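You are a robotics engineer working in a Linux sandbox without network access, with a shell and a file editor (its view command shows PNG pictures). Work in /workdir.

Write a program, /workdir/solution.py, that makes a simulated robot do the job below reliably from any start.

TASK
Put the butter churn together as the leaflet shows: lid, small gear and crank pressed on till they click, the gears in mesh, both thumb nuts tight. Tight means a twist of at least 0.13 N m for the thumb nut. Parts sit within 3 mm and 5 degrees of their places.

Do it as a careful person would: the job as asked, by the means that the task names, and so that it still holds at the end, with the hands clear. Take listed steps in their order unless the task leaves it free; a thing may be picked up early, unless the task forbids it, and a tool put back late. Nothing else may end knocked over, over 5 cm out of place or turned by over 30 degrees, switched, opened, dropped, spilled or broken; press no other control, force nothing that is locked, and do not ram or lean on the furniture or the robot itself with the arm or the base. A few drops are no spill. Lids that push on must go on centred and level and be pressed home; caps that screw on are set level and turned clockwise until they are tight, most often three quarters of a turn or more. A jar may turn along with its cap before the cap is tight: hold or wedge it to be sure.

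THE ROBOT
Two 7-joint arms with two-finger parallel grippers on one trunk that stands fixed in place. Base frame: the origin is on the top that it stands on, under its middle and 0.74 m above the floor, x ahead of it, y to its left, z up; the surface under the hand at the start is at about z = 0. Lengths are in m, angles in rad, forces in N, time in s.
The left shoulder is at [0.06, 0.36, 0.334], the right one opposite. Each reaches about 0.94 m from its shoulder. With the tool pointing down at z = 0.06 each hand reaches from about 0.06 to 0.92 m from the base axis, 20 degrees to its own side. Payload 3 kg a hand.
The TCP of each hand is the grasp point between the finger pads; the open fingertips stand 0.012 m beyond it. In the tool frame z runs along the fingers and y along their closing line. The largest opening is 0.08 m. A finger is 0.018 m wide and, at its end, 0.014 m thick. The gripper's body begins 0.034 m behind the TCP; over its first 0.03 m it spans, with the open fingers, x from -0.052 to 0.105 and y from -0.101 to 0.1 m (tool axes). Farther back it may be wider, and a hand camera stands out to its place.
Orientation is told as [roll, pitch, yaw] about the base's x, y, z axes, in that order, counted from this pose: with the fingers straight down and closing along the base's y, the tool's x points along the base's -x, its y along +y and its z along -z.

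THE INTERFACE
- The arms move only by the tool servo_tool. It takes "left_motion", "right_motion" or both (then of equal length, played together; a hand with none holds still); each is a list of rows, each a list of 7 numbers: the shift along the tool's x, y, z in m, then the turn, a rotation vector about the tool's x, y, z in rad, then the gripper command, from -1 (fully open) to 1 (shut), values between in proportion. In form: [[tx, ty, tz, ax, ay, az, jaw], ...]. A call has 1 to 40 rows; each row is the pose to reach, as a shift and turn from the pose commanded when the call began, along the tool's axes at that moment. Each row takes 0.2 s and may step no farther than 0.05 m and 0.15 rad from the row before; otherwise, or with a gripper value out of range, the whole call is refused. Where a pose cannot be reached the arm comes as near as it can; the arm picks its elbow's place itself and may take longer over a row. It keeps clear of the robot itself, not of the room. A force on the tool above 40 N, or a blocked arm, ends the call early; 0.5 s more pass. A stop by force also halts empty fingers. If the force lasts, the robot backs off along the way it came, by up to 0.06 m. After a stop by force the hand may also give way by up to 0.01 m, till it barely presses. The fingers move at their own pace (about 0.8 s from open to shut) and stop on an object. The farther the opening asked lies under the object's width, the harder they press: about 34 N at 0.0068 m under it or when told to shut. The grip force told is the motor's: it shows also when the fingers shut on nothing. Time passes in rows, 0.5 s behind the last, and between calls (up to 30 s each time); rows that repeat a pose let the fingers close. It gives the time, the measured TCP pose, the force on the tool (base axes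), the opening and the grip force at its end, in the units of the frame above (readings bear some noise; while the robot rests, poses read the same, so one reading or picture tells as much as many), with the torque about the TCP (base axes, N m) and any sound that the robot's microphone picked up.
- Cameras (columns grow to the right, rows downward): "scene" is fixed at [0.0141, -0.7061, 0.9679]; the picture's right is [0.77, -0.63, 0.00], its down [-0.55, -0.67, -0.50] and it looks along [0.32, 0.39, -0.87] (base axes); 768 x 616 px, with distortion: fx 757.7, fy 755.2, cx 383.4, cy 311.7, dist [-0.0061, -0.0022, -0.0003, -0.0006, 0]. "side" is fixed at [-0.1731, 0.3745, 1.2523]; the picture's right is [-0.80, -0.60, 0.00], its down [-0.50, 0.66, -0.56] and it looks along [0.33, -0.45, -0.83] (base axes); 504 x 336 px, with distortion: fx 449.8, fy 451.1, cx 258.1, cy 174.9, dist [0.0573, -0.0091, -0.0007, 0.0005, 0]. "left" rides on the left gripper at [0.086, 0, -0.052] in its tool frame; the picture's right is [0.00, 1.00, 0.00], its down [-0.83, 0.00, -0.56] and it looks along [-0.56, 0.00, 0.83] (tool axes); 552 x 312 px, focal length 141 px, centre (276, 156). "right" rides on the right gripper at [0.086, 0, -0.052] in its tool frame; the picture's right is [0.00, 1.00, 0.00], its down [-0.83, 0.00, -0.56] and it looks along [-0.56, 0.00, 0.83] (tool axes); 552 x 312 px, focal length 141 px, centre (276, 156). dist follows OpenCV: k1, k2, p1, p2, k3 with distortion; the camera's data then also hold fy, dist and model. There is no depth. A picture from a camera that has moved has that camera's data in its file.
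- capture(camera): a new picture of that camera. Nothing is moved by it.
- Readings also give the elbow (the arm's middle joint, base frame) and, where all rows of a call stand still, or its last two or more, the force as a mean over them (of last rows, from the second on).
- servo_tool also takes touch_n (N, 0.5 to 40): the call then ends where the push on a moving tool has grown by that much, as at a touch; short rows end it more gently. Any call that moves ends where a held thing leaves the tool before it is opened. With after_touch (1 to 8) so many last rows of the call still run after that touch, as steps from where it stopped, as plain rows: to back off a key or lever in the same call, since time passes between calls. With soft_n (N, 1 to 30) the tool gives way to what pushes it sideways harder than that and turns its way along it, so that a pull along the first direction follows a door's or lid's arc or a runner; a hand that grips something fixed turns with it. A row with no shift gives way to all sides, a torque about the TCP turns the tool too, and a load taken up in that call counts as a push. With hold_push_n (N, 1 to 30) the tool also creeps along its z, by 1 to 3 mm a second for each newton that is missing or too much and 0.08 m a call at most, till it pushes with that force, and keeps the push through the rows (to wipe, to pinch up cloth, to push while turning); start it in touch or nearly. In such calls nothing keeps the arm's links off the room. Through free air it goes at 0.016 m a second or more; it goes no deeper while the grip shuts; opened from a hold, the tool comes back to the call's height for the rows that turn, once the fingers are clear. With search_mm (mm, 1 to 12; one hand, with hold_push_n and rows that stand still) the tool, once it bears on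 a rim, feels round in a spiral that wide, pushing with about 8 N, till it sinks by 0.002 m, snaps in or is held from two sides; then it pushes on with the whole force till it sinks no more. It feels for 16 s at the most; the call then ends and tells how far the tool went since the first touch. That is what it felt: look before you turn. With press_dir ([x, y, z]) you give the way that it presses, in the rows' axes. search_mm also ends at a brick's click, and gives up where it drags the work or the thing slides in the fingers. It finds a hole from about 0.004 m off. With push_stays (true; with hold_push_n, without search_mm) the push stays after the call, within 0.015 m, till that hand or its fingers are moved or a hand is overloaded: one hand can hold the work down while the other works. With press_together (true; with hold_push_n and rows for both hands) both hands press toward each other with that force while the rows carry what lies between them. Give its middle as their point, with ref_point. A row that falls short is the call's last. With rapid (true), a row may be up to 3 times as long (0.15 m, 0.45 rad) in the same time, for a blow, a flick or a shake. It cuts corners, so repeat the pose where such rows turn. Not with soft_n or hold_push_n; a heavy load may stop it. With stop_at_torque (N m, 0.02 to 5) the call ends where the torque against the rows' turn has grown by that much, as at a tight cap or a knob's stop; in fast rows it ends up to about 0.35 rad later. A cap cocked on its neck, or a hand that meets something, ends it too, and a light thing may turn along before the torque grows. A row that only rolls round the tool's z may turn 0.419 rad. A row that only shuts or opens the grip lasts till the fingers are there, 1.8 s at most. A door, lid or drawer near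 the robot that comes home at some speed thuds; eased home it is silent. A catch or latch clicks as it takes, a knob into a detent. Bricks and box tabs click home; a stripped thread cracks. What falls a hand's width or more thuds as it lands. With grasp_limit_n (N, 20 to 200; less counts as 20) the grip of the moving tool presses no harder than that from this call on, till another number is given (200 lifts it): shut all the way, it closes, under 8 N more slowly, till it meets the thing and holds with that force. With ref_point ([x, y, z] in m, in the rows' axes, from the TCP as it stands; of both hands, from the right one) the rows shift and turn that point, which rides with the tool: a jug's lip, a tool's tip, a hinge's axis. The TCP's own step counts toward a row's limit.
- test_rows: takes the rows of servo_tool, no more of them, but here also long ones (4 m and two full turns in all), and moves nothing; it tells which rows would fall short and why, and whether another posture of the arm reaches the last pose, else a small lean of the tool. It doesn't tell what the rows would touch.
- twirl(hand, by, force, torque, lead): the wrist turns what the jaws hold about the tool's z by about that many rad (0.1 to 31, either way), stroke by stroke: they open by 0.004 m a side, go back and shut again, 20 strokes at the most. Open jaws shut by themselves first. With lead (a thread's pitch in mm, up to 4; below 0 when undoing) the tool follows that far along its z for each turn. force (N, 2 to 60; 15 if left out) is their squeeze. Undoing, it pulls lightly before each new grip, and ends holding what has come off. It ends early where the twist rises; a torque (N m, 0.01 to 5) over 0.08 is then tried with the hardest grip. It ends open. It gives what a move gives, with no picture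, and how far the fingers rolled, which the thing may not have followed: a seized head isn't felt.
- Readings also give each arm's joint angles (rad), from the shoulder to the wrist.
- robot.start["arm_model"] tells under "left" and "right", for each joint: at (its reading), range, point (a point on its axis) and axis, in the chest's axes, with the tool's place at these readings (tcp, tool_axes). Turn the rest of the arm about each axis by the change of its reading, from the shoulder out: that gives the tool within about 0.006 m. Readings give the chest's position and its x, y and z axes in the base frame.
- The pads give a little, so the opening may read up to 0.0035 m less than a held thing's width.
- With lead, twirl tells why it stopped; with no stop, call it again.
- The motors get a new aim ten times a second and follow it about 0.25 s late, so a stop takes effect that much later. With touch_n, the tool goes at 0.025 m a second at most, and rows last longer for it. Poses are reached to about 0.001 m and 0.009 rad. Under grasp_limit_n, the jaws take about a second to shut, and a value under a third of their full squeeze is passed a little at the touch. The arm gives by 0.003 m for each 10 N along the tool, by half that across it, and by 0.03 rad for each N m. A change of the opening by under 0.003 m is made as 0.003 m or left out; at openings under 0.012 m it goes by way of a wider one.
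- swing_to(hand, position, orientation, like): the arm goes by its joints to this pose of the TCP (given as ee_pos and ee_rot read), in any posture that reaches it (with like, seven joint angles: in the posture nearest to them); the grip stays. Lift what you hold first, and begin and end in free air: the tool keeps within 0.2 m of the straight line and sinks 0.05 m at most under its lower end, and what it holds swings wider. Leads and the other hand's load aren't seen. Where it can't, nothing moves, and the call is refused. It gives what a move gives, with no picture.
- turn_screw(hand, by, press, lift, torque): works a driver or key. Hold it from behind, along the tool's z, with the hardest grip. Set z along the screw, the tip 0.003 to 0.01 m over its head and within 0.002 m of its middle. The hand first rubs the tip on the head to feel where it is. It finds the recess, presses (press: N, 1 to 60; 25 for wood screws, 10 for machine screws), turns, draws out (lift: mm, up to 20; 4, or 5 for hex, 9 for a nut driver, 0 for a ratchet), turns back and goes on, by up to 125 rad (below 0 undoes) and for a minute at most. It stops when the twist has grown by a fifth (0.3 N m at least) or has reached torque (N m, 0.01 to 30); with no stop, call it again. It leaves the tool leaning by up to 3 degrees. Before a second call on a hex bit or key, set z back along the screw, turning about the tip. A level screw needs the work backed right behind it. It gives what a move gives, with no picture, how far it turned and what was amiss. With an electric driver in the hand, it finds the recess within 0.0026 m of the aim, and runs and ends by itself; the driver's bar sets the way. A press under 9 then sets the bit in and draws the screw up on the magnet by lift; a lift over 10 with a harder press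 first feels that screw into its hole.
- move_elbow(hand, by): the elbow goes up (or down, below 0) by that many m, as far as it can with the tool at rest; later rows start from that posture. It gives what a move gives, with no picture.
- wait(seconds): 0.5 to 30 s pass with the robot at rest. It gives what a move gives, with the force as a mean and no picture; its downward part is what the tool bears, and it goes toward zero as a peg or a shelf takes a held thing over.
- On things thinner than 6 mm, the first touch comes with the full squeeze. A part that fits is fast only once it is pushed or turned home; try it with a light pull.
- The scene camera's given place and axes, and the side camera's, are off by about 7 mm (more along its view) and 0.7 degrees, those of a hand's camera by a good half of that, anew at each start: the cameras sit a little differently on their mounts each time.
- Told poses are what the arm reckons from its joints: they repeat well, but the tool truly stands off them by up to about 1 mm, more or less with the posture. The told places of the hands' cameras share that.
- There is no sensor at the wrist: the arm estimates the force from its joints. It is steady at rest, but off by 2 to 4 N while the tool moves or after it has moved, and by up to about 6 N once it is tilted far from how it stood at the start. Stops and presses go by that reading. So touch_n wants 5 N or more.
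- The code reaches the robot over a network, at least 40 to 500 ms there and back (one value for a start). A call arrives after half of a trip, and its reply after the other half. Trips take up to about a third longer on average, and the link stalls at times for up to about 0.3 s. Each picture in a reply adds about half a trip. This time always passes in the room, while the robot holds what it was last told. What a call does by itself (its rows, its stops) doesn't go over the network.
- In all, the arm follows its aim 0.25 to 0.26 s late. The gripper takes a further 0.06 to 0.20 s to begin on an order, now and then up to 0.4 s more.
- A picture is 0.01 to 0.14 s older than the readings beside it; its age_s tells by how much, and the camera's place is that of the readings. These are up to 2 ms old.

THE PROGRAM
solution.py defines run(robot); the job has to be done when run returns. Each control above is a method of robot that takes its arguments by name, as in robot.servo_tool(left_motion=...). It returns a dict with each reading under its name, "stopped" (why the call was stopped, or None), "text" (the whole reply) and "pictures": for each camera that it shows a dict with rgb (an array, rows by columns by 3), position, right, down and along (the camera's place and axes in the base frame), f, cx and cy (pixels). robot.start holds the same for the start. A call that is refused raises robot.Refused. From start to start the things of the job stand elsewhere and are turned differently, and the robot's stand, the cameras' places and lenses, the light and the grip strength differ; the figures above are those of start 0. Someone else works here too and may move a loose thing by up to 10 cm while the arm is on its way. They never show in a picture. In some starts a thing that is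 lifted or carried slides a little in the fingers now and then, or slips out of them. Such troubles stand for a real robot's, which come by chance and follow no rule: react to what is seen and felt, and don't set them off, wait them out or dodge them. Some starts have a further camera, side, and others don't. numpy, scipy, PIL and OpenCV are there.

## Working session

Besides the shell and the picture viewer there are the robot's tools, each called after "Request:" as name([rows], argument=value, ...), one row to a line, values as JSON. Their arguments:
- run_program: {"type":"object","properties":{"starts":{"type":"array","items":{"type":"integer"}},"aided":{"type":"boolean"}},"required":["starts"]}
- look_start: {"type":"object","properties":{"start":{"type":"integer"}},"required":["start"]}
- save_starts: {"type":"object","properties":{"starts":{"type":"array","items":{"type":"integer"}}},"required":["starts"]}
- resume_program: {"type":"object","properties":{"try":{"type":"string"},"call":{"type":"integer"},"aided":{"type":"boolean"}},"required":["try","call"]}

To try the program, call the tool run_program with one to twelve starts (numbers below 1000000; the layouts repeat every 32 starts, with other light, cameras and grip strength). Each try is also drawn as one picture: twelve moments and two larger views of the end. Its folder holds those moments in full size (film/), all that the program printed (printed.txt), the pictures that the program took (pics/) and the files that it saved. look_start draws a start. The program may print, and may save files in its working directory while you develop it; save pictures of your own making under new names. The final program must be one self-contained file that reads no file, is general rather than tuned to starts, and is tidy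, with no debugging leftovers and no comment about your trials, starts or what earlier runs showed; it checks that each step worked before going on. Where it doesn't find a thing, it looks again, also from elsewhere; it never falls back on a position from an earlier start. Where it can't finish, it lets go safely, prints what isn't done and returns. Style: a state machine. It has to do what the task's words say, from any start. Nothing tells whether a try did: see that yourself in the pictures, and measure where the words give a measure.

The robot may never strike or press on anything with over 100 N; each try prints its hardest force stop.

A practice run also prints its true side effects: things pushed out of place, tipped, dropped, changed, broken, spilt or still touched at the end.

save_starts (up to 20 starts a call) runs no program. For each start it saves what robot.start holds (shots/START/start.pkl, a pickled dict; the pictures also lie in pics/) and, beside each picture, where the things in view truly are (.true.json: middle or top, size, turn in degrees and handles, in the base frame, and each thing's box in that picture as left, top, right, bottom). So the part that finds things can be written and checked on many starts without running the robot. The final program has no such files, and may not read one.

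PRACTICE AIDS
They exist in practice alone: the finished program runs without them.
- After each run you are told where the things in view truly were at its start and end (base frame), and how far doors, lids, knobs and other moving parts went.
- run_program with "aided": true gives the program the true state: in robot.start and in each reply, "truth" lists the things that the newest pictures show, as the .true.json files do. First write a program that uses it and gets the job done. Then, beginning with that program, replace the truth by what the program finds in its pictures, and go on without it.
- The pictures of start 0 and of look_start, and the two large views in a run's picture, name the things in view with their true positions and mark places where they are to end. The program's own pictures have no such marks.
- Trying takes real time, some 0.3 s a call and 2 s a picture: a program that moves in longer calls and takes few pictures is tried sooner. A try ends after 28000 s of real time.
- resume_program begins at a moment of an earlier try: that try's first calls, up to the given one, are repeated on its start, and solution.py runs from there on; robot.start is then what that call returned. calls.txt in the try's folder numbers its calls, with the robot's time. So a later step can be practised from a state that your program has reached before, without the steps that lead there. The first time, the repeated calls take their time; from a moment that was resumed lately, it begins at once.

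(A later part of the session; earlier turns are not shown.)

```bash
cd /workdir; cat src/i_job.py
```

```text
# ---------------------------------------------------------------- the job

class State(Enum):
    START = auto()
    SURVEY = auto()
    PLAN = auto()
    PICK = auto()
    DRAG = auto()
    STAGE = auto()
    AIM = auto()
    SEAT = auto()
    TURN_OVER = auto()
    PRESS = auto()
    MAKE_ROOM = auto()
    TIGHTEN = auto()
    CHECK = auto()
    REGRIP = auto()
    RECOVER = auto()
    FINISH = auto()
    END = auto()


class Job:
    """The state machine. Each state is the method of its name, which returns the next state.

    A part goes through PLAN, PICK, AIM, SEAT and CHECK, by way of DRAG if it is hard to get at, of STAGE if it must be
    stood up or passed to the other arm, and of PRESS or TIGHTEN if its step says so. Whatever goes wrong leads to
    RECOVER. Troubles are counted, and every state counts a little, so that the machine always comes to an end.
    """

    MOST_TROUBLES = 22
    IF_BLOCKED = {State.PICK: State.PLAN, State.AIM: State.AIM, State.STAGE: State.STAGE}
    TIGHT = 0.13
    PITCH = 1 * MM / (2 * np.pi)

    def __init__(self, robot):
        self.robot = robot
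        self.room = Room([Arm(robot, name) for name in ("left", "right")])
        self.eyes = Eyes(robot, self.room)
        self.planner = Planner(self.room)
        self.done = self.troubles = 0
        self.choice = self.lane = self.berth = self.last_berth = self.part = self.dropped = None
        self.turned = 0.0

    def run(self):
        state = State.START
        while state is not State.END and self.troubles < self.MOST_TROUBLES + 4:
            DEBUG("state", state.name, self.done)
            state = self.advance(state)
            self.troubles += 0.03
            if self.troubles >= self.MOST_TROUBLES and state not in (State.FINISH, State.END):
                state = State.RECOVER
        left = [step.kind.name for step in STEPS[self.done:]]
        print("Not done: " + ", ".join(left) if left else "The butter churn is put together.")

    def advance(self, state):
        """Carries out one state, and tells the next."""
        try:
            return getattr(self, state.name.lower())()
        except Blocked:
            DEBUG("blocked")
            self.troubles += 0.2
            return self.IF_BLOCKED.get(state, State.RECOVER)
        except (Trouble, self.robot.Refused) as trouble:
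            print(f"{state.name.lower()}: {trouble}")
            self.troubles += 1
            return State.RECOVER

    @property
    def step(self):
        return STEPS[self.done]

    @property
    def arm(self):
        return self.lane.arm

    def loose(self, kind):
        return [thing for thing in self.room.things if thing.kind is kind]

    def reach(self, lane):
        """Goes to the top of a lane. One that could not be reached is not chosen again."""
        self.room.barred.append(lane)
        self.room.travel(lane.arm, lane.posture)
        self.lane = lane
        lane.arm.move(lane.top)
        self.room.barred.pop()

    def rise(self):
        """Goes straight up to the height of the lane's top. Where the robot's own body bars that, it edges away."""
        arm = self.arm
        for _ in range(4):
            top = shift(z=max(self.lane.top[2, 3] - arm.pose[2, 3], 0)) @ arm.pose
            arm.play(arm.rows_to(top))
            if arm.miss(top) < 0.015:
                return
            poses = flat_moves((0, -3 * MM, 3 * MM), (0, -0.25, 0.25), arm.pose[:2, 3]) @ arm.pose
            postures, _ = arm.chain.solve(shift(z=0.025) @ poses, arm.posture)
            arm.play(arm.rows_to(poses[self.room.clearance(arm, postures).argmax()]))
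        raise Trouble(f"the {arm.name} arm does not get up")

    def seat_for(self, pose):
        """The step's place on the churn; a part that may be turned any way stays turned as it is."""
        seat = self.room.churn.pose @ self.step.pose()
        return seat if self.step.kind is BRIDGE else shift(*seat[:3, 3]) @ turn(z=heading(pose))

    def goal(self, rise=0.0):
        """The tool's pose with the held part that high above its place."""
        return shift(z=rise) @ self.seat_for(self.arm.pose @ self.arm.hold) @ inverse(self.arm.hold)

    def height(self):
        """How high the held part is above its place."""
        return (self.arm.pose @ self.arm.hold)[2, 3] - self.step.seat[2] * MM

    def caught(self):
        return self.height() > self.step.slack * MM

    def slide(self):
        """Looks how the part now sits in the fingers, and tells how far its foot has moved sideways."""
        before = self.arm.pose @ self.arm.hold
        self.eyes.measure_hold(self.arm, self.eyes.look(self.arm))
        return length((self.arm.pose @ self.arm.hold - before)[:2, 3])

    @contextmanager
    def part_on(self):
        """Takes the step's part for a piece of the churn, for a while."""
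        try:
            self.room.churn.kind = churn_after(self.done + 1)
            yield self.room.churn
        finally:
            self.room.churn.kind = churn_after(self.done)

    def track(self, view):
        """Follows the churn with the step's part on it, and tells whether it shows. Twisting a nut may turn it."""
        turns = np.array([0, -12, -24] if self.step.thread else [0]) * DEG
        with self.part_on() as churn:
            starts = [churn.turned(angle, self.part.centre) for angle in turns]
            shows = self.eyes.likeliest(churn, [view], starts, 8 * MM)[1] > Eyes.SEEN
        churn.pose = churn.pose if shows else starts[0]
        DEBUG("track", shows, ((self.seat_for(self.part.pose) - self.part.pose)[:2, 3] / MM).round(1), round(heading(churn.pose) / DEG, 1))
        self.part.pose = self.seat_for(self.part.pose)
        return shows

    def let_go(self):
        self.part = Thing(self.arm.load.kind, self.arm.pose @ self.arm.hold)
        self.arm.relax()
        self.arm.open(self.arm.grip.opening)

    def pinch(self, thing, pose):
        """Comes down to a thing and shuts the fingers, which draw it to their middle."""
        arm = self.arm
        arm.settle(shift(z=0.025) @ pose)
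        touched = arm.probe(pose, 9, 4 * MM)
        if arm.miss(pose) > (2.5 if touched else 4) * MM:
            raise Trouble(f"the hand did not get down to the {thing.kind.name}")
        arm.shut()

    def take(self, thing, grip, pose):
        """Pinches a thing, and makes sure that it is held by that grip."""
        arm = self.arm
        self.pinch(thing, pose)
        hold = inverse(arm.pose) @ thing.pose
        arm.hold, arm.grip = shift(y=-apply(hold, np.array(grip.point) * MM)[1]) @ hold, grip
        DEBUG("take", round(arm.gap / MM, 1), (arm.hold[:3, 3] / MM).round(1))
        if abs(arm.gap - grip.width * MM) > 2 * MM:
            raise Trouble(f"the fingers did not close on the {thing.kind.name}")
        arm.load = thing

    # ------------------------------------------------------------ states

    def start(self):
        """Raises the hands above everything, and finds the table; at a further try, with new pictures as well."""
        room = self.room
        for arm in room.arms:
            if arm.pose[2, 3] < 0.33:
                arm.move(shift(z=0.34 - arm.pose[2, 3]) @ arm.pose)
            arm.parked = arm.posture
        further = [self.eyes.look(arm) for arm in room.arms if self.troubles]
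        room.table = find_table(self.eyes.first + further, room.arms)
        for arm in room.arms[::-1]:
            room.park(arm, room.table.pose[:3, 3])
        return State.SURVEY

    def survey(self):
        """Finds all things. If the step's part is missing after a visit to the churn, it may have stayed there."""
        room, churn = self.room, churn_after(self.done)
        missing = self.eyes.survey(kinds_after(self.done))
        stayed = self.last_berth and self.step.kind in missing
        if stayed and churn in missing:
            churn, missing = churn_after(self.done + 1), self.eyes.find(kinds_after(self.done + 1))
        DEBUG("mounts", [arm.mount for arm in self.room.arms])
        DEBUG("survey", str([kind.name for kind in missing]), [(t.kind.name, t.pose) for t in self.room.things])
        if LEAFLET in missing or churn in missing:
            raise Trouble("the jar or the leaflet was not found")
        room.churn = self.loose(churn)[0]
        room.churn.kind, room.churn.margin = churn_after(self.done), 2 * MM
        if stayed:
            self.berth = self.last_berth
            return State.REGRIP
        return State.PLAN

    def plan(self):
        """Chooses the arm and the grasp for the next part."""
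        if self.done == len(STEPS):
            return State.FINISH
        if not self.loose(self.step.kind):
            self.troubles += 2
            raise Trouble(f"the {self.step.kind.name} was not found")
        self.choice = self.planner.choose(self.step, self.loose(self.step.kind))
        self.berth, self.turned = None, 0.0
        self.choice.lane.arm.sounds = ""
        return State.PICK

    def pick(self):
        """Goes to the part, looks at it from above and again from close by, and lifts it."""
        thing, grip, lane = self.choice.thing, self.choice.grip, self.choice.lane
        lane.arm.open(grip.opening)
        self.reach(lane)
        planned = thing.pose
        if not self.eyes.review(self.arm, thing):
            return State.PLAN
        for _ in range(3):
            self.arm.descend(shift(z=HOVER) @ follow(lane.pose, grip, planned, thing.pose))
            view = self.eyes.look(self.arm)
            way = self.eyes.locate(thing, view)
            if way > 8 * MM or self.dropped is thing.kind is BRIDGE and self.eyes.other_side_up(thing, view):
                self.rise()
                return State.PLAN
            if way < 2.5 * MM:
                break
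        if thing.kind in (NUT, SMALL_GEAR):  # DEBUG
            DEBUG("gearlike", thing.kind.name, round(self.eyes.gear_like(thing, [view]), 2))
        lane.pose = follow(lane.pose, grip, planned, thing.pose)
        if grip.rough:
            return State.DRAG
        try:
            self.take(thing, grip, lane.pose)
        except Trouble:
            self.eyes.doubt(thing, view)
            raise
        self.room.things.remove(thing)
        self.rise()
        return State.AIM if self.choice.direct else State.STAGE

    def drag(self):
        """Slides a part that can't be taken where it is into the open, and looks how it lies there."""
        arm, thing, pose = self.arm, self.choice.thing, self.lane.pose
        self.pinch(thing, pose)
        arm.probe(self.choice.slide @ pose, 12, 5 * MM)
        thing.pose = shift(*(arm.pose - pose)[:2, 3]) @ thing.pose
        arm.open(self.choice.grip.opening)
        self.rise()
        self.eyes.locate(thing, self.eyes.look(arm))
        return State.PLAN

    def stage(self):
        """Stands the held part up where it can be taken for its step. The pick that led here is not made twice."""
        arm = self.arm
        self.eyes.measure_hold(arm, self.eyes.look(arm))
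        lane = self.planner.way_on(self.step, arm)
        self.reach(lane)
        if not self.eyes.review(arm, None):
            return State.STAGE
        self.set_down(lane.pose)
        self.part.pose = self.part.kind.settle(self.part.pose)[0]
        self.room.things.append(self.part)
        self.room.barred.append(self.choice.lane)
        self.rise()
        return State.PLAN

    def set_down(self, pose):
        self.arm.descend(shift(z=0.025) @ pose)
        if not self.arm.probe(shift(z=-0.012) @ pose, 6, 2 * MM):
            raise Trouble("the table was not felt under the part")
        self.let_go()

    def aim(self):
        """Brings the held part over its place, by looking at both in the same picture."""
        arm, step, churn = self.arm, self.step, self.room.churn
        lane = self.planner.fitting(arm, step, arm.grip, arm.hold)
        if lane is None:
            return State.STAGE
        self.reach(lane)
        self.berth = self.last_berth = lane
        if not self.eyes.review(arm, churn):
            return State.AIM
        rise = (step.entry - step.seat[2]) * MM + LOOK_RISE
        for _ in range(3):
            arm.settle(self.goal(rise))
            view = self.eyes.look(arm)
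            self.eyes.measure_hold(arm, view)
            if self.eyes.locate(churn, view) > 8 * MM:
                self.rise()
                return State.AIM
            DEBUG("aim", ((self.goal(rise) - arm.pose)[:3, 3] / MM).round(1))
            if arm.miss(self.goal(rise)) < 1.5 * MM:
                arm.settle(self.goal(rise - 0.01))
                return State.SEAT
        raise Trouble(f"the {step.kind.name} does not stay put in the fingers")

    def seat(self):
        """Lowers the part. Where it catches on the way, the hand feels round for the hole, or rocks it into mesh.

        The lid gives the churn its heading, and feeling round may drag the churn along.
        """
        arm, step, churn = self.arm, self.step, self.room.churn
        if step.kind is LID:
            churn.pose = shift(*churn.pose[:3, 3]) @ turn(z=heading(arm.pose @ arm.hold))
        rock = [(0, 0, 0, 0, 0, angle) for angle in 0.05 * np.r_[1:4, 4:-4:-1, -4:1]]
        for attempt, width in enumerate((4, 4, 6, 8, None)):
            arm.probe(shift(z=-self.height() - 7 * MM) @ arm.pose, 10, 2.5 * MM)
            DEBUG("seat", step.kind.name, round(self.height() / MM, 1), round(arm.push))
            slide = self.slide() if self.caught() and not attempt else 0.0
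            if self.height() < -5 * MM:
                self.berth = None
                raise Trouble(f"the churn is not under the {step.kind.name}")
            if step.thread and not self.turned and self.height() < 2 * MM:
                return State.TURN_OVER
            if not self.caught():
                churn.pose = shift(*(arm.pose - self.goal())[:2, 3]) @ churn.pose
                return State.PRESS if step.clicks else State.TIGHTEN if step.thread else State.CHECK
            if slide > 2 * MM:
                self.rise()
                return State.AIM
            if step.kind is LARGE_GEAR and self.height() < 12 * MM:
                arm.play(rock, hold_push_n=6)
            elif width:
                arm.play([np.zeros(6)] * 3, hold_push_n=6, search_mm=width)
            arm.relax()
        raise Trouble(f"the {step.kind.name} does not go on")

    def turn_over(self):
        """A nut that slides down its post without meeting the thread is upside down; it goes back to the table."""
        arm = self.arm
        arm.hold = inverse(arm.pose) @ self.seat_for(arm.pose @ arm.hold) @ NUT.rests[-1]
        self.berth = self.last_berth = None
        self.rise()
        return State.STAGE

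    def press(self):
        """Presses ever harder till the click is heard."""
        arm = self.arm
        for force in (28, 35, 39):
            if "snap" not in arm.sounds:
                arm.relax()
                arm.probe(shift(z=-0.02) @ arm.pose, force, MM)
                DEBUG("press", round(self.height() / MM, 1), round(arm.push), arm.sounds)
        if "snap" not in arm.sounds:
            raise Trouble(f"the {self.step.kind.name} did not click")
        return State.MAKE_ROOM if self.step.kind is LID else State.CHECK

    def make_room(self):
        """Slides the churn a little by its lid, if a part stands too close beside it to be taken."""
        arm, churn = self.arm, self.room.churn
        arm.relax()
        slide, before = self.planner.way_out(arm), arm.pose
        if slide is not None:
            arm.probe(slide @ before, 15, 4 * MM)
            churn.pose = shift(*(arm.pose - before)[:2, 3]) @ churn.pose
        return State.CHECK

    def tighten(self):
        """Turns the nut in long strokes while it runs free, then in short ones till they keep ending in a firm twist.

        One reading of the twist is too rough to go by, so what the readings exceed a tight twist by is added up.
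        """
        arm, sweep, thread = self.arm, min(self.lane.sweep, 4.9), self.step.thread * MM / self.PITCH
        self.let_go()
        yaw = heading(arm.pose @ DOWN)
        excess, twist, stopped, mark = 0.0, 0.0, False, self.turned
        while excess < 2 * self.TIGHT:
            if self.turned > 1.6 * thread:
                raise Trouble("the thumb nut does not get tight")
            free = 0 if stopped or excess or twist > 0.75 * self.TIGHT else 0.88 * thread - self.turned
            angle = min(sweep, free) if free > 0.4 else 0.15 if twist > 1.5 * self.TIGHT else 0.35
            self.track(self.eyes.look(arm))
            start = grasp_pose(Thing(NUT, shift(z=1.5 * MM) @ self.part.pose), arm.grip, yaw, 0.0)
            arm.settle(start @ turn(z=self.turned - mark))
            if self.turned - mark + angle > sweep:
                arm.roll(mark - self.turned)
                arm.settle(start)
                mark = self.turned
            if free > 0.4:
                twist, stopped = self.stroke(angle, 0.3, 4 * MM, stop_at_torque=0.22)
            else:
                twist, stopped = self.stroke(angle, 0.075, 9.5 * MM)
            excess = max(excess + min(twist - self.TIGHT, 1.5 * self.TIGHT), 0)
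        return State.CHECK

    def stroke(self, angle, pace, depth, **options):
        """Shuts the fingers, bears down so that the jar stays put, rolls the hand and lets go.

        Tells the twist that the fingers held at the end, and whether the stroke was cut short. The reading has an
        error that changes with every move of the arm, so the twist is what it loses as the fingers open.
        """
        arm, before = self.arm, self.arm.posture[6]
        down = [(0, 0, z, 0, 0, 0, 0.0) for z in np.linspace(0, depth, int(depth / 0.003) + 1)]
        rolls = [(0, 0, depth, 0, 0, roll) for roll in np.linspace(0, angle, int(angle / pace) + 2)[1:]]
        stopped = arm.play(down + rolls, **options)
        self.turned += abs(arm.posture[6] - before)
        gap, twist = arm.gap, arm.twist
        DEBUG("push", round(arm.push), round(arm.pose[2, 3] / MM, 1))
        arm.open(arm.grip.opening)
        twist -= arm.twist
        DEBUG("stroke", round(self.turned, 1), stopped, round(twist, 2), round(gap / MM, 1), round(arm.pose[2, 3] / MM, 1))
        if not stopped:
            arm.play([(0, 0, -depth, 0, 0, 0)])
        if abs(gap - arm.grip.width * MM) > 2 * MM:
            raise Trouble("the thumb nut is not between the fingers")
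        return twist, stopped

    def inspect(self):
        """Looks at the churn from above the part's place, and tells how high the part sits there."""
        view = self.eyes.look(self.arm)
        height = self.eyes.height_of(self.part, view) if self.track(view) else None
        if height is None:
            raise Trouble(f"the {self.step.kind.name} does not show in its place")
        return height

    def check(self):
        """Lets go, and looks whether the part sits in its place."""
        if self.arm.load:
            self.let_go()
        self.arm.move(shift(z=0.04) @ self.arm.pose)
        if self.inspect() > 2.8 * MM:
            raise Trouble(f"the {self.step.kind.name} sits too high")
        self.rise()
        self.done, self.berth, self.last_berth = self.done + 1, None, None
        self.room.churn.kind, self.room.barred = churn_after(self.done), []
        return State.PLAN

    def regrip(self):
        """Takes hold again of a part that may have stayed on the churn; a round one from whichever side is best."""
        arm, berth, self.berth = self.berth.arm, self.berth, None
        arm.open(arm.grip.opening)
        self.reach(berth)
        with self.part_on() as churn:
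            self.eyes.locate(churn, self.eyes.look(arm))
        if self.step.kind is LID:
            arm.hold = inverse(arm.pose) @ shift(*(arm.pose @ arm.hold)[:3, 3]) @ turn(z=heading(churn.pose))
        elif not self.step.kind.symmetry:
            berth = self.planner.fitting(arm, self.step, arm.grip, arm.hold) or berth
            self.reach(berth)
        self.part = Thing(self.step.kind, self.seat_for(arm.pose @ arm.hold))
        arm.move(self.goal(0.06))
        height = max(self.inspect(), 0.0)
        self.part.pose = shift(z=height) @ self.part.pose
        self.berth = berth
        self.take(self.part, arm.grip, self.goal(height))
        return State.SEAT

    def recover(self):
        """Frees the hand: a part that is nearly home stays there, any other goes back to where it was taken."""
        if self.lane:
            arm = self.arm
            arm.note(self.robot.wait(seconds=1.0))
            if arm.load and arm.gap < 3 * MM:
                self.dropped, arm.load = arm.load.kind, None
            else:
                self.room.barred.append(self.lane)
            if arm.load and not (self.berth and self.height() < 8 * MM):
                arm.grip, self.berth = replace(arm.grip, width=arm.gap / MM), None
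                self.rise()
                self.reach(self.choice.lane)
                self.set_down(self.choice.lane.pose)
            arm.open(arm.opening or arm.gap + SPARE)
            self.rise()
            self.lane = None
        if self.troubles >= self.MOST_TROUBLES or self.done == len(STEPS):
            return State.FINISH
        return State.REGRIP if self.berth else State.SURVEY if self.room.table else State.START

    def finish(self):
        """Takes the hands well away; they are above everything as it is."""
        for arm in self.room.arms:
            with suppress(Blocked):
                self.room.swing(arm, arm.parked)
        return State.END


def run(robot):
    Job(robot).run()
```

```bash
cd /workdir; cat src/f_plan.py
```

```text
# ---------------------------------------------------------------- choosing grasps

HOVER = 0.055
LOOK_RISE = 0.016
TRAVEL_HEIGHT = 0.25
LEANS = np.arange(-45, 61, 7.5) * DEG


@dataclass
class Pick:
    """A way to take a thing. It goes straight to its place if direct; else it is set down again, or only slid."""
    thing: Thing
    grip: Grip
    lane: Lane
    direct: bool = False
    slide: np.ndarray = None

    @property
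    def hold(self):
        return inverse(self.lane.pose) @ self.thing.pose


def grasp_pose(thing, grip, yaw, lean):
    """The tool's pose for a grip; a leaning hand stands higher, so that its fingertips go no lower."""
    x, y, z = apply(thing.pose, np.array(grip.point) * MM)
    z = max(z, 9 * MM) + (7.2 * np.cos(lean) + 9.6 * abs(np.sin(lean)) - 7.2) * MM
    return pointing(x, y, z, yaw, lean) @ shift(z=-PAD_MIDDLE)


def grasp_yaws(thing, grip):
    line = grip.line(thing.pose)
    if line is None:
        return ROUND
    return np.arctan2(line[1], line[0]) + np.array([-90, 90]) * DEG if abs(line[2]) < 0.2 else []


def follow(pose, grip, before, after):
    """A planned grasp, carried along with a small move of its thing."""
    point, old, new = np.array(grip.point) * MM, grip.line(before), grip.line(after)
    swing = 0.0 if old is None or new is None else np.arctan2(np.cross(old, new)[2], old[:2] @ new[:2])
    return shift(*apply(after, point)) @ turn(z=swing) @ shift(*-apply(before, point)) @ pose


def upright_lean(hold):
    """How the hand leans while the thing that it holds stands upright."""
    return np.arctan2(hold[0, 2], -hold[2, 2])


class Planner:
    """Finds an arm and a grasp that put a part in its place, or else set it down where that can be done."""

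    def __init__(self, room):
        self.room = room

    def margins(self):
        """Makes the room's margins ever smaller, for as long as no plan is found."""
        for self.room.leeway in (0.0, 3 * MM, 6 * MM):
            yield

    def choose(self, step, things):
        """The best pick for a step. Where room is scarce, the idle arm makes way, and then the margins shrink."""
        for _ in self.margins():
            for busy in [self.room.churn, *things]:
                for arm in self.room.arms[::-1]:
                    self.room.park(arm, busy.pose[:3, 3])
                pick = self.direct(step, things, self.room.arms) or self.indirect(step, things)
                if pick:
                    return pick
        for _ in self.margins():
            pick = self.tug(things)
            if pick:
                return pick
        self.room.barred = []
        raise Trouble(f"no arm can take the {step.kind.name}")

    def way_on(self, step, arm):
        """A lane for setting down the part that the arm now holds."""
        for _ in self.margins():
            lane = self.staging(arm, step, arm.grip, arm.hold)
            if lane:
                return lane
        raise Trouble(f"there is no place to stand the {step.kind.name}")

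    def picks(self, arm, thing, leans, swivel=0.0, grips=()):
        """The grasps that the arm can take, best first."""
        found = []
        margin, thing.margin = thing.margin, 0.5 * MM
        for grip in grips or thing.kind.grips:
            choices = [(yaw, lean) for yaw in grasp_yaws(thing, grip) for lean in leans]
            if choices and (thing.upright or grip.fallen):
                poses = [grasp_pose(thing, grip, *choice) for choice in choices]
                height = TRAVEL_HEIGHT + grip.point[2] * MM / 2
                for lane in self.room.lanes(arm, poses, grip.opening, HOVER, height, swivel):
                    lane.cost += 2 * abs(choices[lane.index][1]) + 2 * self.blind_spots(thing, lane)
                    found.append(Pick(thing, grip, lane))
        thing.margin = margin
        return sorted(found, key=lambda pick: pick.lane.cost)

    def blind_spots(self, thing, lane):
        """From how many of the two places where the hand's camera looks at a thing the churn or the mast hides it."""
        rays = np.array([apply(pose, HAND_CAMERA) for pose in (lane.top, shift(z=HOVER) @ lane.pose)]) - thing.centre
        depths = [each.kind.hit(each.pose, thing.centre, unit(rays)) for each in (self.room.churn, self.room.mast)]
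        return np.sum(np.min(depths, 0) < length(rays))

    def direct(self, step, things, arms):
        """The best pick after which a part can go straight to its place."""
        options = []
        for thing, arm in product([thing for thing in things if thing.upright], arms):
            picks = [pick for pick in self.picks(arm, thing, [0.0]) if pick.grip.fits]
            for pick in picks[:1] if picks and picks[0].grip.across is None else picks:
                lane = self.fitting(arm, step, pick.grip, pick.hold)
                if lane:
                    options.append((pick.lane.cost + lane.cost, replace(pick, direct=True)))
        return min(options, key=lambda option: option[0])[1] if options else None

    def indirect(self, step, things):
        """The best pick after which a part can be set down better than it is now."""
        for swivel in (0.0, 0.6, -0.6):
            options = [option for thing, arm in product(things, self.room.arms)
                       for option in self.prospects(arm, thing, swivel)]
            for _, _, pick in sorted(options, key=first)[:6]:
                self.room.things.remove(pick.thing)
                staging = self.staging(pick.lane.arm, step, pick.grip, pick.hold)
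                self.room.things.append(pick.thing)
                if staging:
                    return pick
        return None

    def prospects(self, arm, thing, swivel=0.0):
        """The best pick for each lean of the hand, with a cost and the least tilt at which it can leave the part."""
        picks = {}
        for pick in self.picks(arm, thing, LEANS, swivel):
            picks.setdefault((pick.grip.width, round(upright_lean(pick.hold) / DEG)), pick)
        return [(pick.lane.cost + 12 * cost, tilt(rest), pick) for pick in picks.values()
                for cost, _, rest in self.ways_down(thing.kind, pick.grip, pick.hold)[:1]]

    def tug(self, things):
        """The best pinch for sliding one of the parts towards an open place; even the pinch alone turns it."""
        options = []
        for width, thing, arm in product((20, 35, 50, 65), things, self.room.arms):
            grips = [Grip((s.low + s.high) / 2 / MM, width, rough=True) for s in thing.kind.solids if s.colour]
            spots = self.spots([arm], 0.0)
            for pick in self.picks(arm, thing, LEANS[::2], grips=grips)[:4]:
                slides = np.array([np.eye(4), *self.slides(pick, OUTWARDS, np.arange(0.02, 0.13, 0.02))])
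                left = cdist(thing.centre + slides[:, :3, 3], spots).min(1)
                cost = pick.lane.cost + 100 * (left.min() + width * MM)
                options.append((cost, replace(pick, slide=slides[left.argmin()])))
        return min(options, key=first)[1] if options else None

    def slides(self, pick, ways, distances):
        """The shifts over the table for which the hand and the thing in it have room all the way, shortest first."""
        room, thing, arm = self.room, pick.thing, pick.lane.arm
        slides = np.array([shift(*far * way) for far, way in product(distances, ways)])
        postures, good = arm.chain.solve(slides @ pick.lane.pose, pick.lane.posture)
        corners = apply(thing.pose, thing.kind.corners) + slides[:, None, :3, 3]
        room.things.remove(thing)
        good &= (arm.chain.slack(postures) > 0.07) & (room.clearance(arm, postures, pick.grip.opening) > 0)
        for other in room.things + room.fixtures:
            good &= other.kind.distance(other.pose, corners, 0.01).min(1) > 5 * MM
        room.things.append(thing)
        return slides[np.logical_and.accumulate(good.reshape(len(distances), -1)).ravel()]

    def seats(self, step):
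        """The poses in which the step's part may go on, each with a cost. The lid keeps its posts from the robot."""
        seat = self.room.churn.pose @ step.pose()
        if step.kind is BRIDGE:
            return [(seat, 0.0)]
        if step.kind is not LID:
            return [(seat @ turn(z=angle), 0.0) for angle in ROUND]
        away = min((seat[:2, 3] - thing.pose[:2, 3] for thing in self.room.fixtures), key=length)
        pin = np.arctan2(away[1], away[0]) - np.pi / 2
        weight = 4.0 if length(away) < 0.3 else 0.5
        return [(shift(*seat[:3, 3]) @ turn(z=pin + angle), weight * (abs(np.sin(angle)) + (np.cos(angle) < 0) / 4))
                for angle in ROUND]

    def fitting(self, arm, step, grip, hold):
        """The best lane for putting the held part on. A nut needs room for the hand to roll clockwise."""
        seats, costs = zip(*self.seats(step))
        poses = np.array(seats) @ inverse(hold)
        need = (step.entry - step.seat[2]) * MM + LOOK_RISE
        for swivel in (0.0, 0.5, -0.5, 1.0, -1.0):
            lanes = self.room.lanes(arm, poses, grip.opening, need, TRAVEL_HEIGHT + grip.point[2] * MM, swivel)
            rolls = {lane.index: lane.posture[6] for lane in lanes}
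            for lane in lanes:
                lane.cost += costs[lane.index]
                if step.kind is NUT:
                    ahead = [rolls.get((lane.index - k) % len(ROUND), np.inf) for k in range(len(ROUND))]
                    lane.sweep = ROUND[np.argmin([abs(b - a) < 1 for a, b in zip(ahead, ahead[1:] + [np.inf])])]
                    lane.cost += 12 / lane.sweep if lane.sweep > 0.7 else np.inf
            best = min(lanes, key=lambda lane: lane.cost, default=None)
            if best and best.cost < np.inf:
                return best
        return None

    def hemmed_in(self):
        """The parts beside the churn that no hand can get at."""
        room = self.room
        near = [thing for thing in room.things
                if thing.kind.grips and length((thing.centre - room.churn.centre)[:2]) < 0.16]
        return [thing for thing in near if not any(self.picks(arm, thing, LEANS[::2]) for arm in room.arms)]

    def way_out(self, arm):
        """The least slide of the held churn that frees the parts beside it; None if none is needed or none will do."""
        churn, found = self.room.churn, None
        kind, pose = churn.kind, churn.pose
        held = Pick(churn, arm.grip, Lane(arm, arm.pose, arm.pose, arm.posture))
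        churn.kind, self.room.leeway = churn_after(len(STEPS) - 1), 0.0
        for thing in self.hemmed_in()[:1]:
            ways = sorted(OUTWARDS, key=lambda way: way @ (thing.centre - churn.centre))[:9]
            for slide in self.slides(held, ways, (0.018, 0.026, 0.034)):
                churn.pose = slide @ pose
                if not self.hemmed_in():
                    found = slide
                    break
        churn.kind, churn.pose = kind, pose
        return found

    def can_fit(self, arm, step):
        thing = Thing(step.kind, np.eye(4))
        return any(self.fitting(arm, step, grip, inverse(grasp_pose(thing, grip, yaw, 0.0)))
                   for grip in step.kind.grips if grip.fits for yaw in grasp_yaws(thing, grip)[:2])

    def spots(self, arms, needed):
        """Places with that much room round them, best first: in easy reach of the arms, far from the table's edge."""
        table = self.room.table
        size = table.kind.bounds.high - 0.1
        cells = grid(np.arange(-size[0], size[0], 0.02), np.arange(-size[1], size[1], 0.02), [0.0])
        spots, free = apply(table.pose, cells), np.full(len(cells), 0.11)
        for thing in self.room.things + self.room.fixtures:
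            tall = apply(thing.pose, thing.kind.bounds.high)[2] > 0.05
            free = np.minimum(free, thing.kind.distance(thing.pose, spots + (0, 0, 0.01), 0.2) + (0 if tall else 0.02))
        strain = np.max([np.abs(length(spots - arm.chain.foot[:3, 3]) - 0.52) for arm in arms], 0)
        costs = 0.3 * np.maximum(strain - 0.1, 0) + 2 * np.maximum(strain - 0.2, 0) - free
        costs += 0.3 * np.maximum((np.abs(cells) - size)[:, :2].max(1) + 0.13, 0)
        costs[(free < needed) | (spots[:, 0] < 0.15)] = np.inf
        found = []
        while costs.min() < np.inf and len(found) < 8:
            found.append(spots[costs.argmin()])
            costs[length(spots - found[-1]) < 0.07] = np.inf
        return found

    def ways_down(self, kind, grip, hold):
        """Ways to let a held part go over the origin, each as a cost, the tool's pose and the part's pose at rest."""
        hand, found = hand_spheres(grip.opening), []
        leans = wrap(upright_lean(hold) + np.arange(0, 360, 2.5) * DEG)
        for lean in leans[(leans > -46 * DEG) & (leans < 76 * DEG)]:
            pose = pointing(0, 0, 0, 0, lean)
            pose = kind.lowering(pose @ hold) @ shift(*-apply(pose @ hold, kind.middle)[:2]) @ pose
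            rest, sure = kind.settle(pose @ hold)
            if sure and self.room.headroom(apply(pose, hand[:, :3]), hand[:, 3]).min() > 0:
                fall, strain = abs(tilt(pose @ hold) - tilt(rest)), max(0.3 * (abs(lean) - 45 * DEG), 0.01 * abs(lean))
                found.append((tilt(rest) + fall + strain, pose, rest))
        return sorted(found, key=first)[::3]

    def serves(self, arm, step, thing):
        """Whether the arm could take a part from there to its place or, if it lies, turn it nearer to upright."""
        self.room.things.append(thing)
        if thing.upright:
            good = self.direct(step, [thing], [arm]) is not None
        else:
            good = any(least < tilt(thing.pose) - 0.1 for _, least, _ in self.prospects(arm, thing))
        self.room.things.pop()
        return good

    def staging(self, arm, step, grip, hold):
        """A lane for setting the held part down, as nearly upright as may be, where it can be taken for its step."""
        kind = step.kind
        needed = min(length((kind.bounds.high - kind.middle)[:2]) + 0.03, 0.09)
        takers = [each for each in (arm, self.room.other(arm)) if self.can_fit(each, step)]
        places = [(taker, spot) for taker in takers for spot in self.spots([arm, taker], needed)]
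        for (_, pose, rest), (taker, spot) in product(self.ways_down(kind, grip, hold), places):
            moves = np.array([shift(*spot) @ turn(z=yaw) for yaw in ROUND])
            lanes = self.room.lanes(arm, moves @ pose, grip.opening, HOVER, TRAVEL_HEIGHT)
            for lane in sorted(lanes, key=lambda lane: lane.cost)[:6 if kind.symmetry or tilt(rest) > 0.1 else 1]:
                if self.serves(taker, step, Thing(kind, moves[lane.index] @ rest)):
                    return lane
        return None
```

```bash
cd /workdir; cat src/e_room.py src/d_arm.py
```

```text
# ---------------------------------------------------------------- the room, and ways through it

@dataclass
class Lane:
    """A clear way straight down to a pose of the tool, from the posture at its top."""
    arm: Arm
    pose: np.ndarray
    top: np.ndarray
    posture: np.ndarray
    cost: float = 0.0
    index: int = 0
    sweep: float = 0.0


class Room:
    """What stands where. Till that is known, the arms keep above a floor as high as the tallest thing."""

    TRAVEL_MARGIN = 0.012
    FLOOR_MARGIN = 0.008

    def __init__(self, arms):
        self.arms = arms
        self.mast = Thing(MAST, np.eye(4))
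        self.fixtures = [self.mast] + [Thing(PEDESTAL, arm.chain.foot, 0.027) for arm in arms]
        self.table = self.churn = None
        self.things = []
        self.floor = LEAFLET_HEIGHT
        self.leeway = 0.0
        self.barred = []

    def other(self, arm):
        return self.arms[1 - self.arms.index(arm)]

    def walls(self):
        """Planes behind the table and beside it, each as its normal and its distance."""
        depth, width = self.table.kind.bounds.high[:2]
        ahead, left, middle = self.table.pose[:3, [0, 1, 3]].T
        gaps = (ahead, depth + 0.02), (left, width + 0.15), (-left, width + 0.15)
        return [(normal, normal @ middle + gap) for normal, gap in gaps]

    def headroom(self, centres, radii):
        """How much room each of a hand's spheres leaves above the table."""
        margins = self.FLOOR_MARGIN * (np.arange(len(radii)) >= FINGER_SPHERES) - self.leeway * (radii > 0.015)
        return centres[:, 2] - radii - margins

    def clearance(self, arm, postures, opening=None, alone=False):
        """How much room each posture leaves beyond all margins.

        With an opening, that is for the empty hand and the other arm parked; without, for both arms as they are now.
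        An arm that is alone need not mind the other.
        """
        other = self.other(arm)
        body = other.body(other.parked, 0.08) if opening else other.body(other.posture, other.gap)
        centres, radii = arm.chain.spheres(postures, hand_spheres(opening) if opening else arm.carried())
        links = len(arm.chain.link_spheres)
        room = centres[..., 2] - self.floor - self.FLOOR_MARGIN
        room[:, links:links + FINGER_SPHERES] += self.FLOOR_MARGIN
        room[:, :Chain.NEAR_SPHERES] = np.inf
        for normal, offset in self.walls():
            room = np.minimum(room, offset - centres @ normal)
        for thing in self.things + self.fixtures + [body] * (not alone):
            part = np.s_[:, Chain.NEAR_SPHERES if thing.pose is arm.chain.foot else 0:]
            distances = thing.kind.distance(thing.pose, centres[part], radii[part[1]] + thing.margin + 0.03)
            room[part] = np.minimum(room[part], distances - thing.margin)
        room[:, :Chain.SHOULDER_SPHERES] += self.TRAVEL_MARGIN
        return (room - radii + self.leeway * (radii > 0.015)).min(1)

    def lanes(self, arm, poses, opening, need, height, swivel=0.0):
        """The lanes to those poses that are clear for the needed rise; they go up to the height if they can."""
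        poses = np.array(poses)
        postures = arm.chain.guess(poses, swivel)
        tops, room, slack = poses.copy(), np.full(len(poses), 0.015), np.full(len(poses), 0.5)
        usable, rising = np.ones(len(poses), bool), np.arange(len(poses))
        most = max(need, height - poses[0, 2, 3])
        for rise in np.unique(np.r_[np.arange(0, need, 0.022), np.arange(need, most - 0.02, 0.04), need, most]):
            if not len(rising):
                break
            targets = shift(z=rise) @ poses[rising]
            found, good = arm.chain.solve(targets, postures[rising])
            good &= arm.chain.slack(found) > 0.07
            left = np.full(len(rising), -1.0)
            if good.any():
                left[good] = self.clearance(arm, found[good], opening)
            good &= left > 0
            usable[rising[~good]] &= rise > need
            rising = rising[good]
            postures[rising], tops[rising] = found[good], targets[good]
            room[rising] = np.minimum(room[rising], left[good] + (0.004 if rise == 0 else 0))
            slack[rising] = np.minimum(slack[rising], arm.chain.slack(found[good]))
        costs = (0.15 * np.abs(postures - arm.posture).max(1) - 100 * room - 2 * slack + abs(swivel)
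                 + 8 * np.maximum(height - tops[:, 2, 3], 0))
        usable &= self.setbacks(arm, postures) < 2
        return [Lane(arm, poses[k], tops[k], postures[k], costs[k], k) for k in np.flatnonzero(usable)]

    def setbacks(self, arm, postures):
        """How often things have gone wrong in such postures; it counts double if the hand was rolled alike, too."""
        alike = [np.abs(postures - lane.posture) < 0.2 for lane in self.barred if lane.arm is arm]
        return sum(joints[:, :6].all(1) * (1 + joints[:, 6]) for joints in alike)

    def park(self, arm, busy):
        """Chooses a high posture that keeps the arm away from the middle, and from the other at a busy place."""
        column = np.vstack([beads((0, 0, -0.07), (0, 0, -0.07), 0.1, 1), hand_spheres(0.08)[-4:]])
        other = self.other(arm).chain
        poses = np.array([pointing(*busy[:2], z, 0.0) for z in (0.1, 0.2, 0.3)])
        working, good = other.solve(poses, other.guess(poses, 0.0))
        postures = arm.chain.all_round((0.3, 0.42, 0.54), (0.45, 0.62), ROUND[[0, 6]])
        below = arm.chain.tool(postures)[:, :3, 3] * (1, 1, 0)
        postures = postures[self.table.kind.distance(self.table.pose, below) < 0.4]
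        centres, radii = arm.chain.spheres(postures, column)
        crowding = sum(np.exp(-length(centres - (x, 0.0, 0.5)) / 0.15).sum(1) for x in (0.0, 0.35))
        crowding += 0.1 * np.abs(postures[:, 0])
        for posture in working[good]:
            others, sizes = other.spheres(posture, column)
            gaps = length(centres[:, :, None] - others) - radii[:, None] - sizes
            crowding += np.exp(-gaps / 0.03).sum((1, 2))
        x, y = (self.table.pose - arm.chain.foot)[:2, 3]
        for posture in postures[crowding.argsort()]:
            way = np.linspace(np.r_[arm.chain.sense * np.arctan2(y, x), posture[1:]], posture, 30)
            if (self.clearance(arm, posture, 0.08)[0] > self.TRAVEL_MARGIN
                    and self.clearance(arm, way, 0.08, alone=True).min() > self.TRAVEL_MARGIN):
                arm.parked = posture
                return

    def swing(self, arm, goal):
        if np.abs(goal - arm.posture).max() > 0.3 or arm.miss(arm.chain.tool(goal)[0]) > 0.01:
            for posture in Route(self, arm, goal).postures():
                arm.trail.append(arm.posture)
                arm.swing(posture)

    def travel(self, arm, goal):
        """Parks the other arm and takes this one to a posture."""
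        other = self.other(arm)
        try:
            self.swing(other, other.parked)
        except Blocked:
            self.swing(arm, arm.parked)
            self.swing(other, other.parked)
        self.swing(arm, goal)


class Route:
    """A clear way by the joints from where an arm is to a goal. Near an end, as much room as that end has will do."""

    LEVERS = np.array([0.7, 0.7, 0.4, 0.5, 0.25, 0.3, 0.13])
    random = np.random.default_rng(0)

    def __init__(self, room, arm, goal):
        self.room, self.arm = room, arm
        self.ends = np.array([arm.posture, goal])
        self.room_at_ends = room.clearance(arm, self.ends)

    def span(self, start, goal):
        """About how far the arm sweeps between postures."""
        return np.abs(goal - start) @ self.LEVERS

    def free(self, postures):
        wanted = (self.room_at_ends + 0.05 * self.span(postures[:, None], self.ends)).min(1) - 0.003
        return self.room.clearance(self.arm, postures) > np.minimum(wanted, Room.TRAVEL_MARGIN)

    def towards(self, start, goal):
        """The goal itself if the straight way there is free, else the last free posture on it."""
        postures = np.linspace(start, goal, int(self.span(start, goal) / 0.035) + 3)
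        for k in range(0, len(postures) - 1, 16):
            free = self.free(postures[k + 1:k + 17])
            if not free.all():
                return postures[k + free.argmin()]
        return goal

    def clear(self, start, goal):
        return self.towards(start, goal) is goal

    def waypoints(self):
        """Free postures to go by, high up all round the shoulder or near the ends; least detour first."""
        chain = self.arm.chain
        high = chain.all_round((0.33, 0.48, 0.62), (0.34, 0.48), [0.0])
        scatter = self.random.normal(size=(300, 7)) * np.linspace(0.1, 0.6, 300)[:, None]
        found = np.vstack([np.vstack([np.c_[high[:, :6], np.full(len(high), end[6])], end + scatter])
                           for end in self.ends])
        found = found[(chain.slack(found) > 0.05) & (chain.tool(found)[:, 2, 2] < -0.5) & self.free(found)]
        return found[np.argsort((self.span(found[:, None], self.ends) ** 2).sum(1))]

    def grow(self, waypoints):
        """Trees of ways grow from both ends, first back along the arm's trail and then at random, till they meet."""
        chain, trees = self.arm.chain, [[[end]] for end in self.ends]
        for posture in self.arm.trail[:-9:-1]:
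            way = trees[0][-1]
            trees[0].append(way + [self.towards(way[-1], posture)])
        for k in range(2400):
            order = trees[::(-1) ** k]
            seeds, spread = ([way[-1] for way in order[0]], 0.4) if k % 4 < 2 else ([*self.ends, *waypoints], 0.2)
            aim = seeds[self.random.integers(len(seeds))] + spread * self.random.normal(size=7)
            aim = np.clip(aim, chain.low + 0.05, chain.high - 0.05)
            for tree in order:
                way = tree[self.span(np.array([way[-1] for way in tree]), aim).argmin()]
                reached = self.towards(way[-1], aim)
                if reached is not aim and self.span(way[-1], reached) < 0.03:
                    break
                tree.append(way + [reached])
                if reached is aim and tree is order[1]:
                    return trees[0][-1] + trees[1][-1][-2::-1]
                aim = reached
        raise Blocked(f"no clear way for the {self.arm.name} arm")

    def shorten(self, way):
        """What is needed of a way, without its first posture."""
        far = next(k for k in range(len(way) - 1, 0, -1) if k == 1 or self.clear(way[0], way[k]))
        return [way[far]] + (self.shorten(way[far:]) if far < len(way) - 1 else [])

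    def postures(self):
        """The way straight there, by one waypoint, or else by as many as it takes."""
        start, goal = self.ends
        if self.clear(start, goal):
            return [goal]
        waypoints = self.waypoints()
        for via in waypoints[:150]:
            if self.clear(start, via) and self.clear(via, goal):
                return [via, goal]
        return self.shorten(self.grow(waypoints))
# ---------------------------------------------------------------- moving one arm

class Arm:
    """One arm's readings and its plain motions. An opening of zero tells the fingers to shut."""

    GIVE = 0.3 * MM

    def __init__(self, robot, name):
        self.robot, self.name = robot, name
        self.chain = Chain(robot.start["arm_model"][name], np.array(robot.start["chest position"]))
        self.opening = 0.08
        self.load = self.hold = self.grip = None
        self.mount = np.eye(4)
        self.sounds, self.trail = "", []
        self.note(robot.start)
        self.parked = self.posture

    def note(self, reply):
        self.pose = shift(*reply[f"{self.name}_ee_pos"])
        self.pose[:3, :3] = Rotation.from_euler("xyz", reply[f"{self.name}_ee_rot"]).as_matrix() @ DOWN[:3, :3]
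        self.posture = np.array(reply[f"{self.name}_joint angles"])
        self.gap = reply[f"{self.name}_finger_gap"]
        self.push = reply[f"{self.name}_wrist_force"][2]
        self.twist = reply[f"{self.name}_moment"][2]
        self.sounds += " ".join(line for line in reply["text"].splitlines() if "heard" in line)

    def carried(self):
        """Spheres that fill the hand and its load, in the tool's frame."""
        if self.load is None:
            return hand_spheres(self.gap)
        spheres = self.load.kind.spheres()
        return np.vstack([hand_spheres(self.gap), np.c_[apply(self.hold, spheres[:, :3]), spheres[:, 3]]])

    def body(self, posture, opening):
        centres, radii = self.chain.spheres(posture, hand_spheres(opening))
        return Thing(Shape(Balls(np.c_[centres[0], radii])), np.eye(4), 0.024)

    def holds(self):
        return self.load is not None and abs(self.gap - self.grip.width * MM) < 3 * MM

    def check(self, reply, may_stop=False):
        """Takes the readings, and tells whether the call ended early."""
        self.note(reply)
        if self.load is not None and not self.holds():
            raise Trouble(f"the {self.load.kind.name} is no longer held as it was taken")
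        if reply["stopped"] and not may_stop:
            raise Trouble(reply["stopped"])
        return bool(reply["stopped"])

    def play(self, rows, **options):
        """Rows of a shift, a turn and, if it is to change, the opening."""
        motion = []
        for row in rows:
            self.opening = row[6] if len(row) > 6 else self.opening
            motion.append([float(value) for value in (*row[:6], np.clip(1 - self.opening / 0.04, -1, 1))])
        return self.check(self.robot.servo_tool(**{f"{self.name}_motion": motion}, **options), bool(options))

    def rows_to(self, target, pace=0.045):
        step = inverse(self.pose) @ target
        row = np.r_[step[:3, 3], rotvec(step)]
        count = min(int(max(length(row[:3]) / pace, length(row[3:]) / 0.14)) + 1, 39)
        return [row * (k + 1) / count for k in range(count)]

    def miss(self, target):
        step = inverse(self.pose) @ target
        return max(length(step[:3, 3]), 0.06 * length(rotvec(step)))

    def move(self, target):
        self.play(self.rows_to(target))
        if self.miss(target) > 0.015:
            raise Trouble(f"the {self.name} arm fell short")

    def settle(self, target):
        """Moves till the hand stands still at the very pose."""
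        for _ in range(3):
            rows = self.rows_to(target, 0.03)
            self.play(rows + rows[-1:])
            if self.miss(target) < 0.9 * MM:
                return
        if self.miss(target) > 2 * MM:
            raise Trouble(f"the {self.name} arm fell short")

    def probe(self, target, force, pace):
        """Moves gently, and tells whether it touched something on the way."""
        return self.play(self.rows_to(target, pace), touch_n=force)

    def descend(self, target):
        """Goes down among the things, slowly enough to stop at a touch."""
        if self.probe(target, 12, 0.02) or self.miss(target) > 0.015:
            raise Trouble(f"the {self.name} hand did not get down")

    def roll(self, angle):
        self.play([(0, 0, 0, 0, 0, each) for each in np.linspace(0, angle, int(abs(angle) / 0.41) + 2)[1:]])

    def relax(self):
        """Takes back the push that a pressing call leaves."""
        if self.push > 4:
            self.play([np.r_[-self.GIVE * self.push * -self.pose[2, :3], 0, 0, 0]])

    def open(self, opening):
        self.load = None
        self.play([(0, 0, 0, 0, 0, 0, opening)])

    def shut(self):
        self.play([(0, 0, 0, 0, 0, 0, 0.0)])

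    def swing(self, posture):
        """Goes by the joints, in stretches short enough to keep to the straight way between postures."""
        count = int(np.abs(posture - self.posture)[:6].max() / 1.2) + 1
        for goal in np.linspace(self.posture, posture, count + 1)[1:]:
            pose = self.chain.tool(goal)[0]
            angles = Rotation.from_matrix((pose @ DOWN)[:3, :3]).as_euler("xyz")
            try:
                self.check(self.robot.swing_to(hand=self.name, position=pose[:3, 3].tolist(),
                                               orientation=angles.tolist(), like=goal.tolist()))
            except self.robot.Refused:
                self.follow(self.chain.tool(np.linspace(self.posture, goal, 4)[1:]))

    def follow(self, poses):
        for pose in poses:
            self.move(pose)
```

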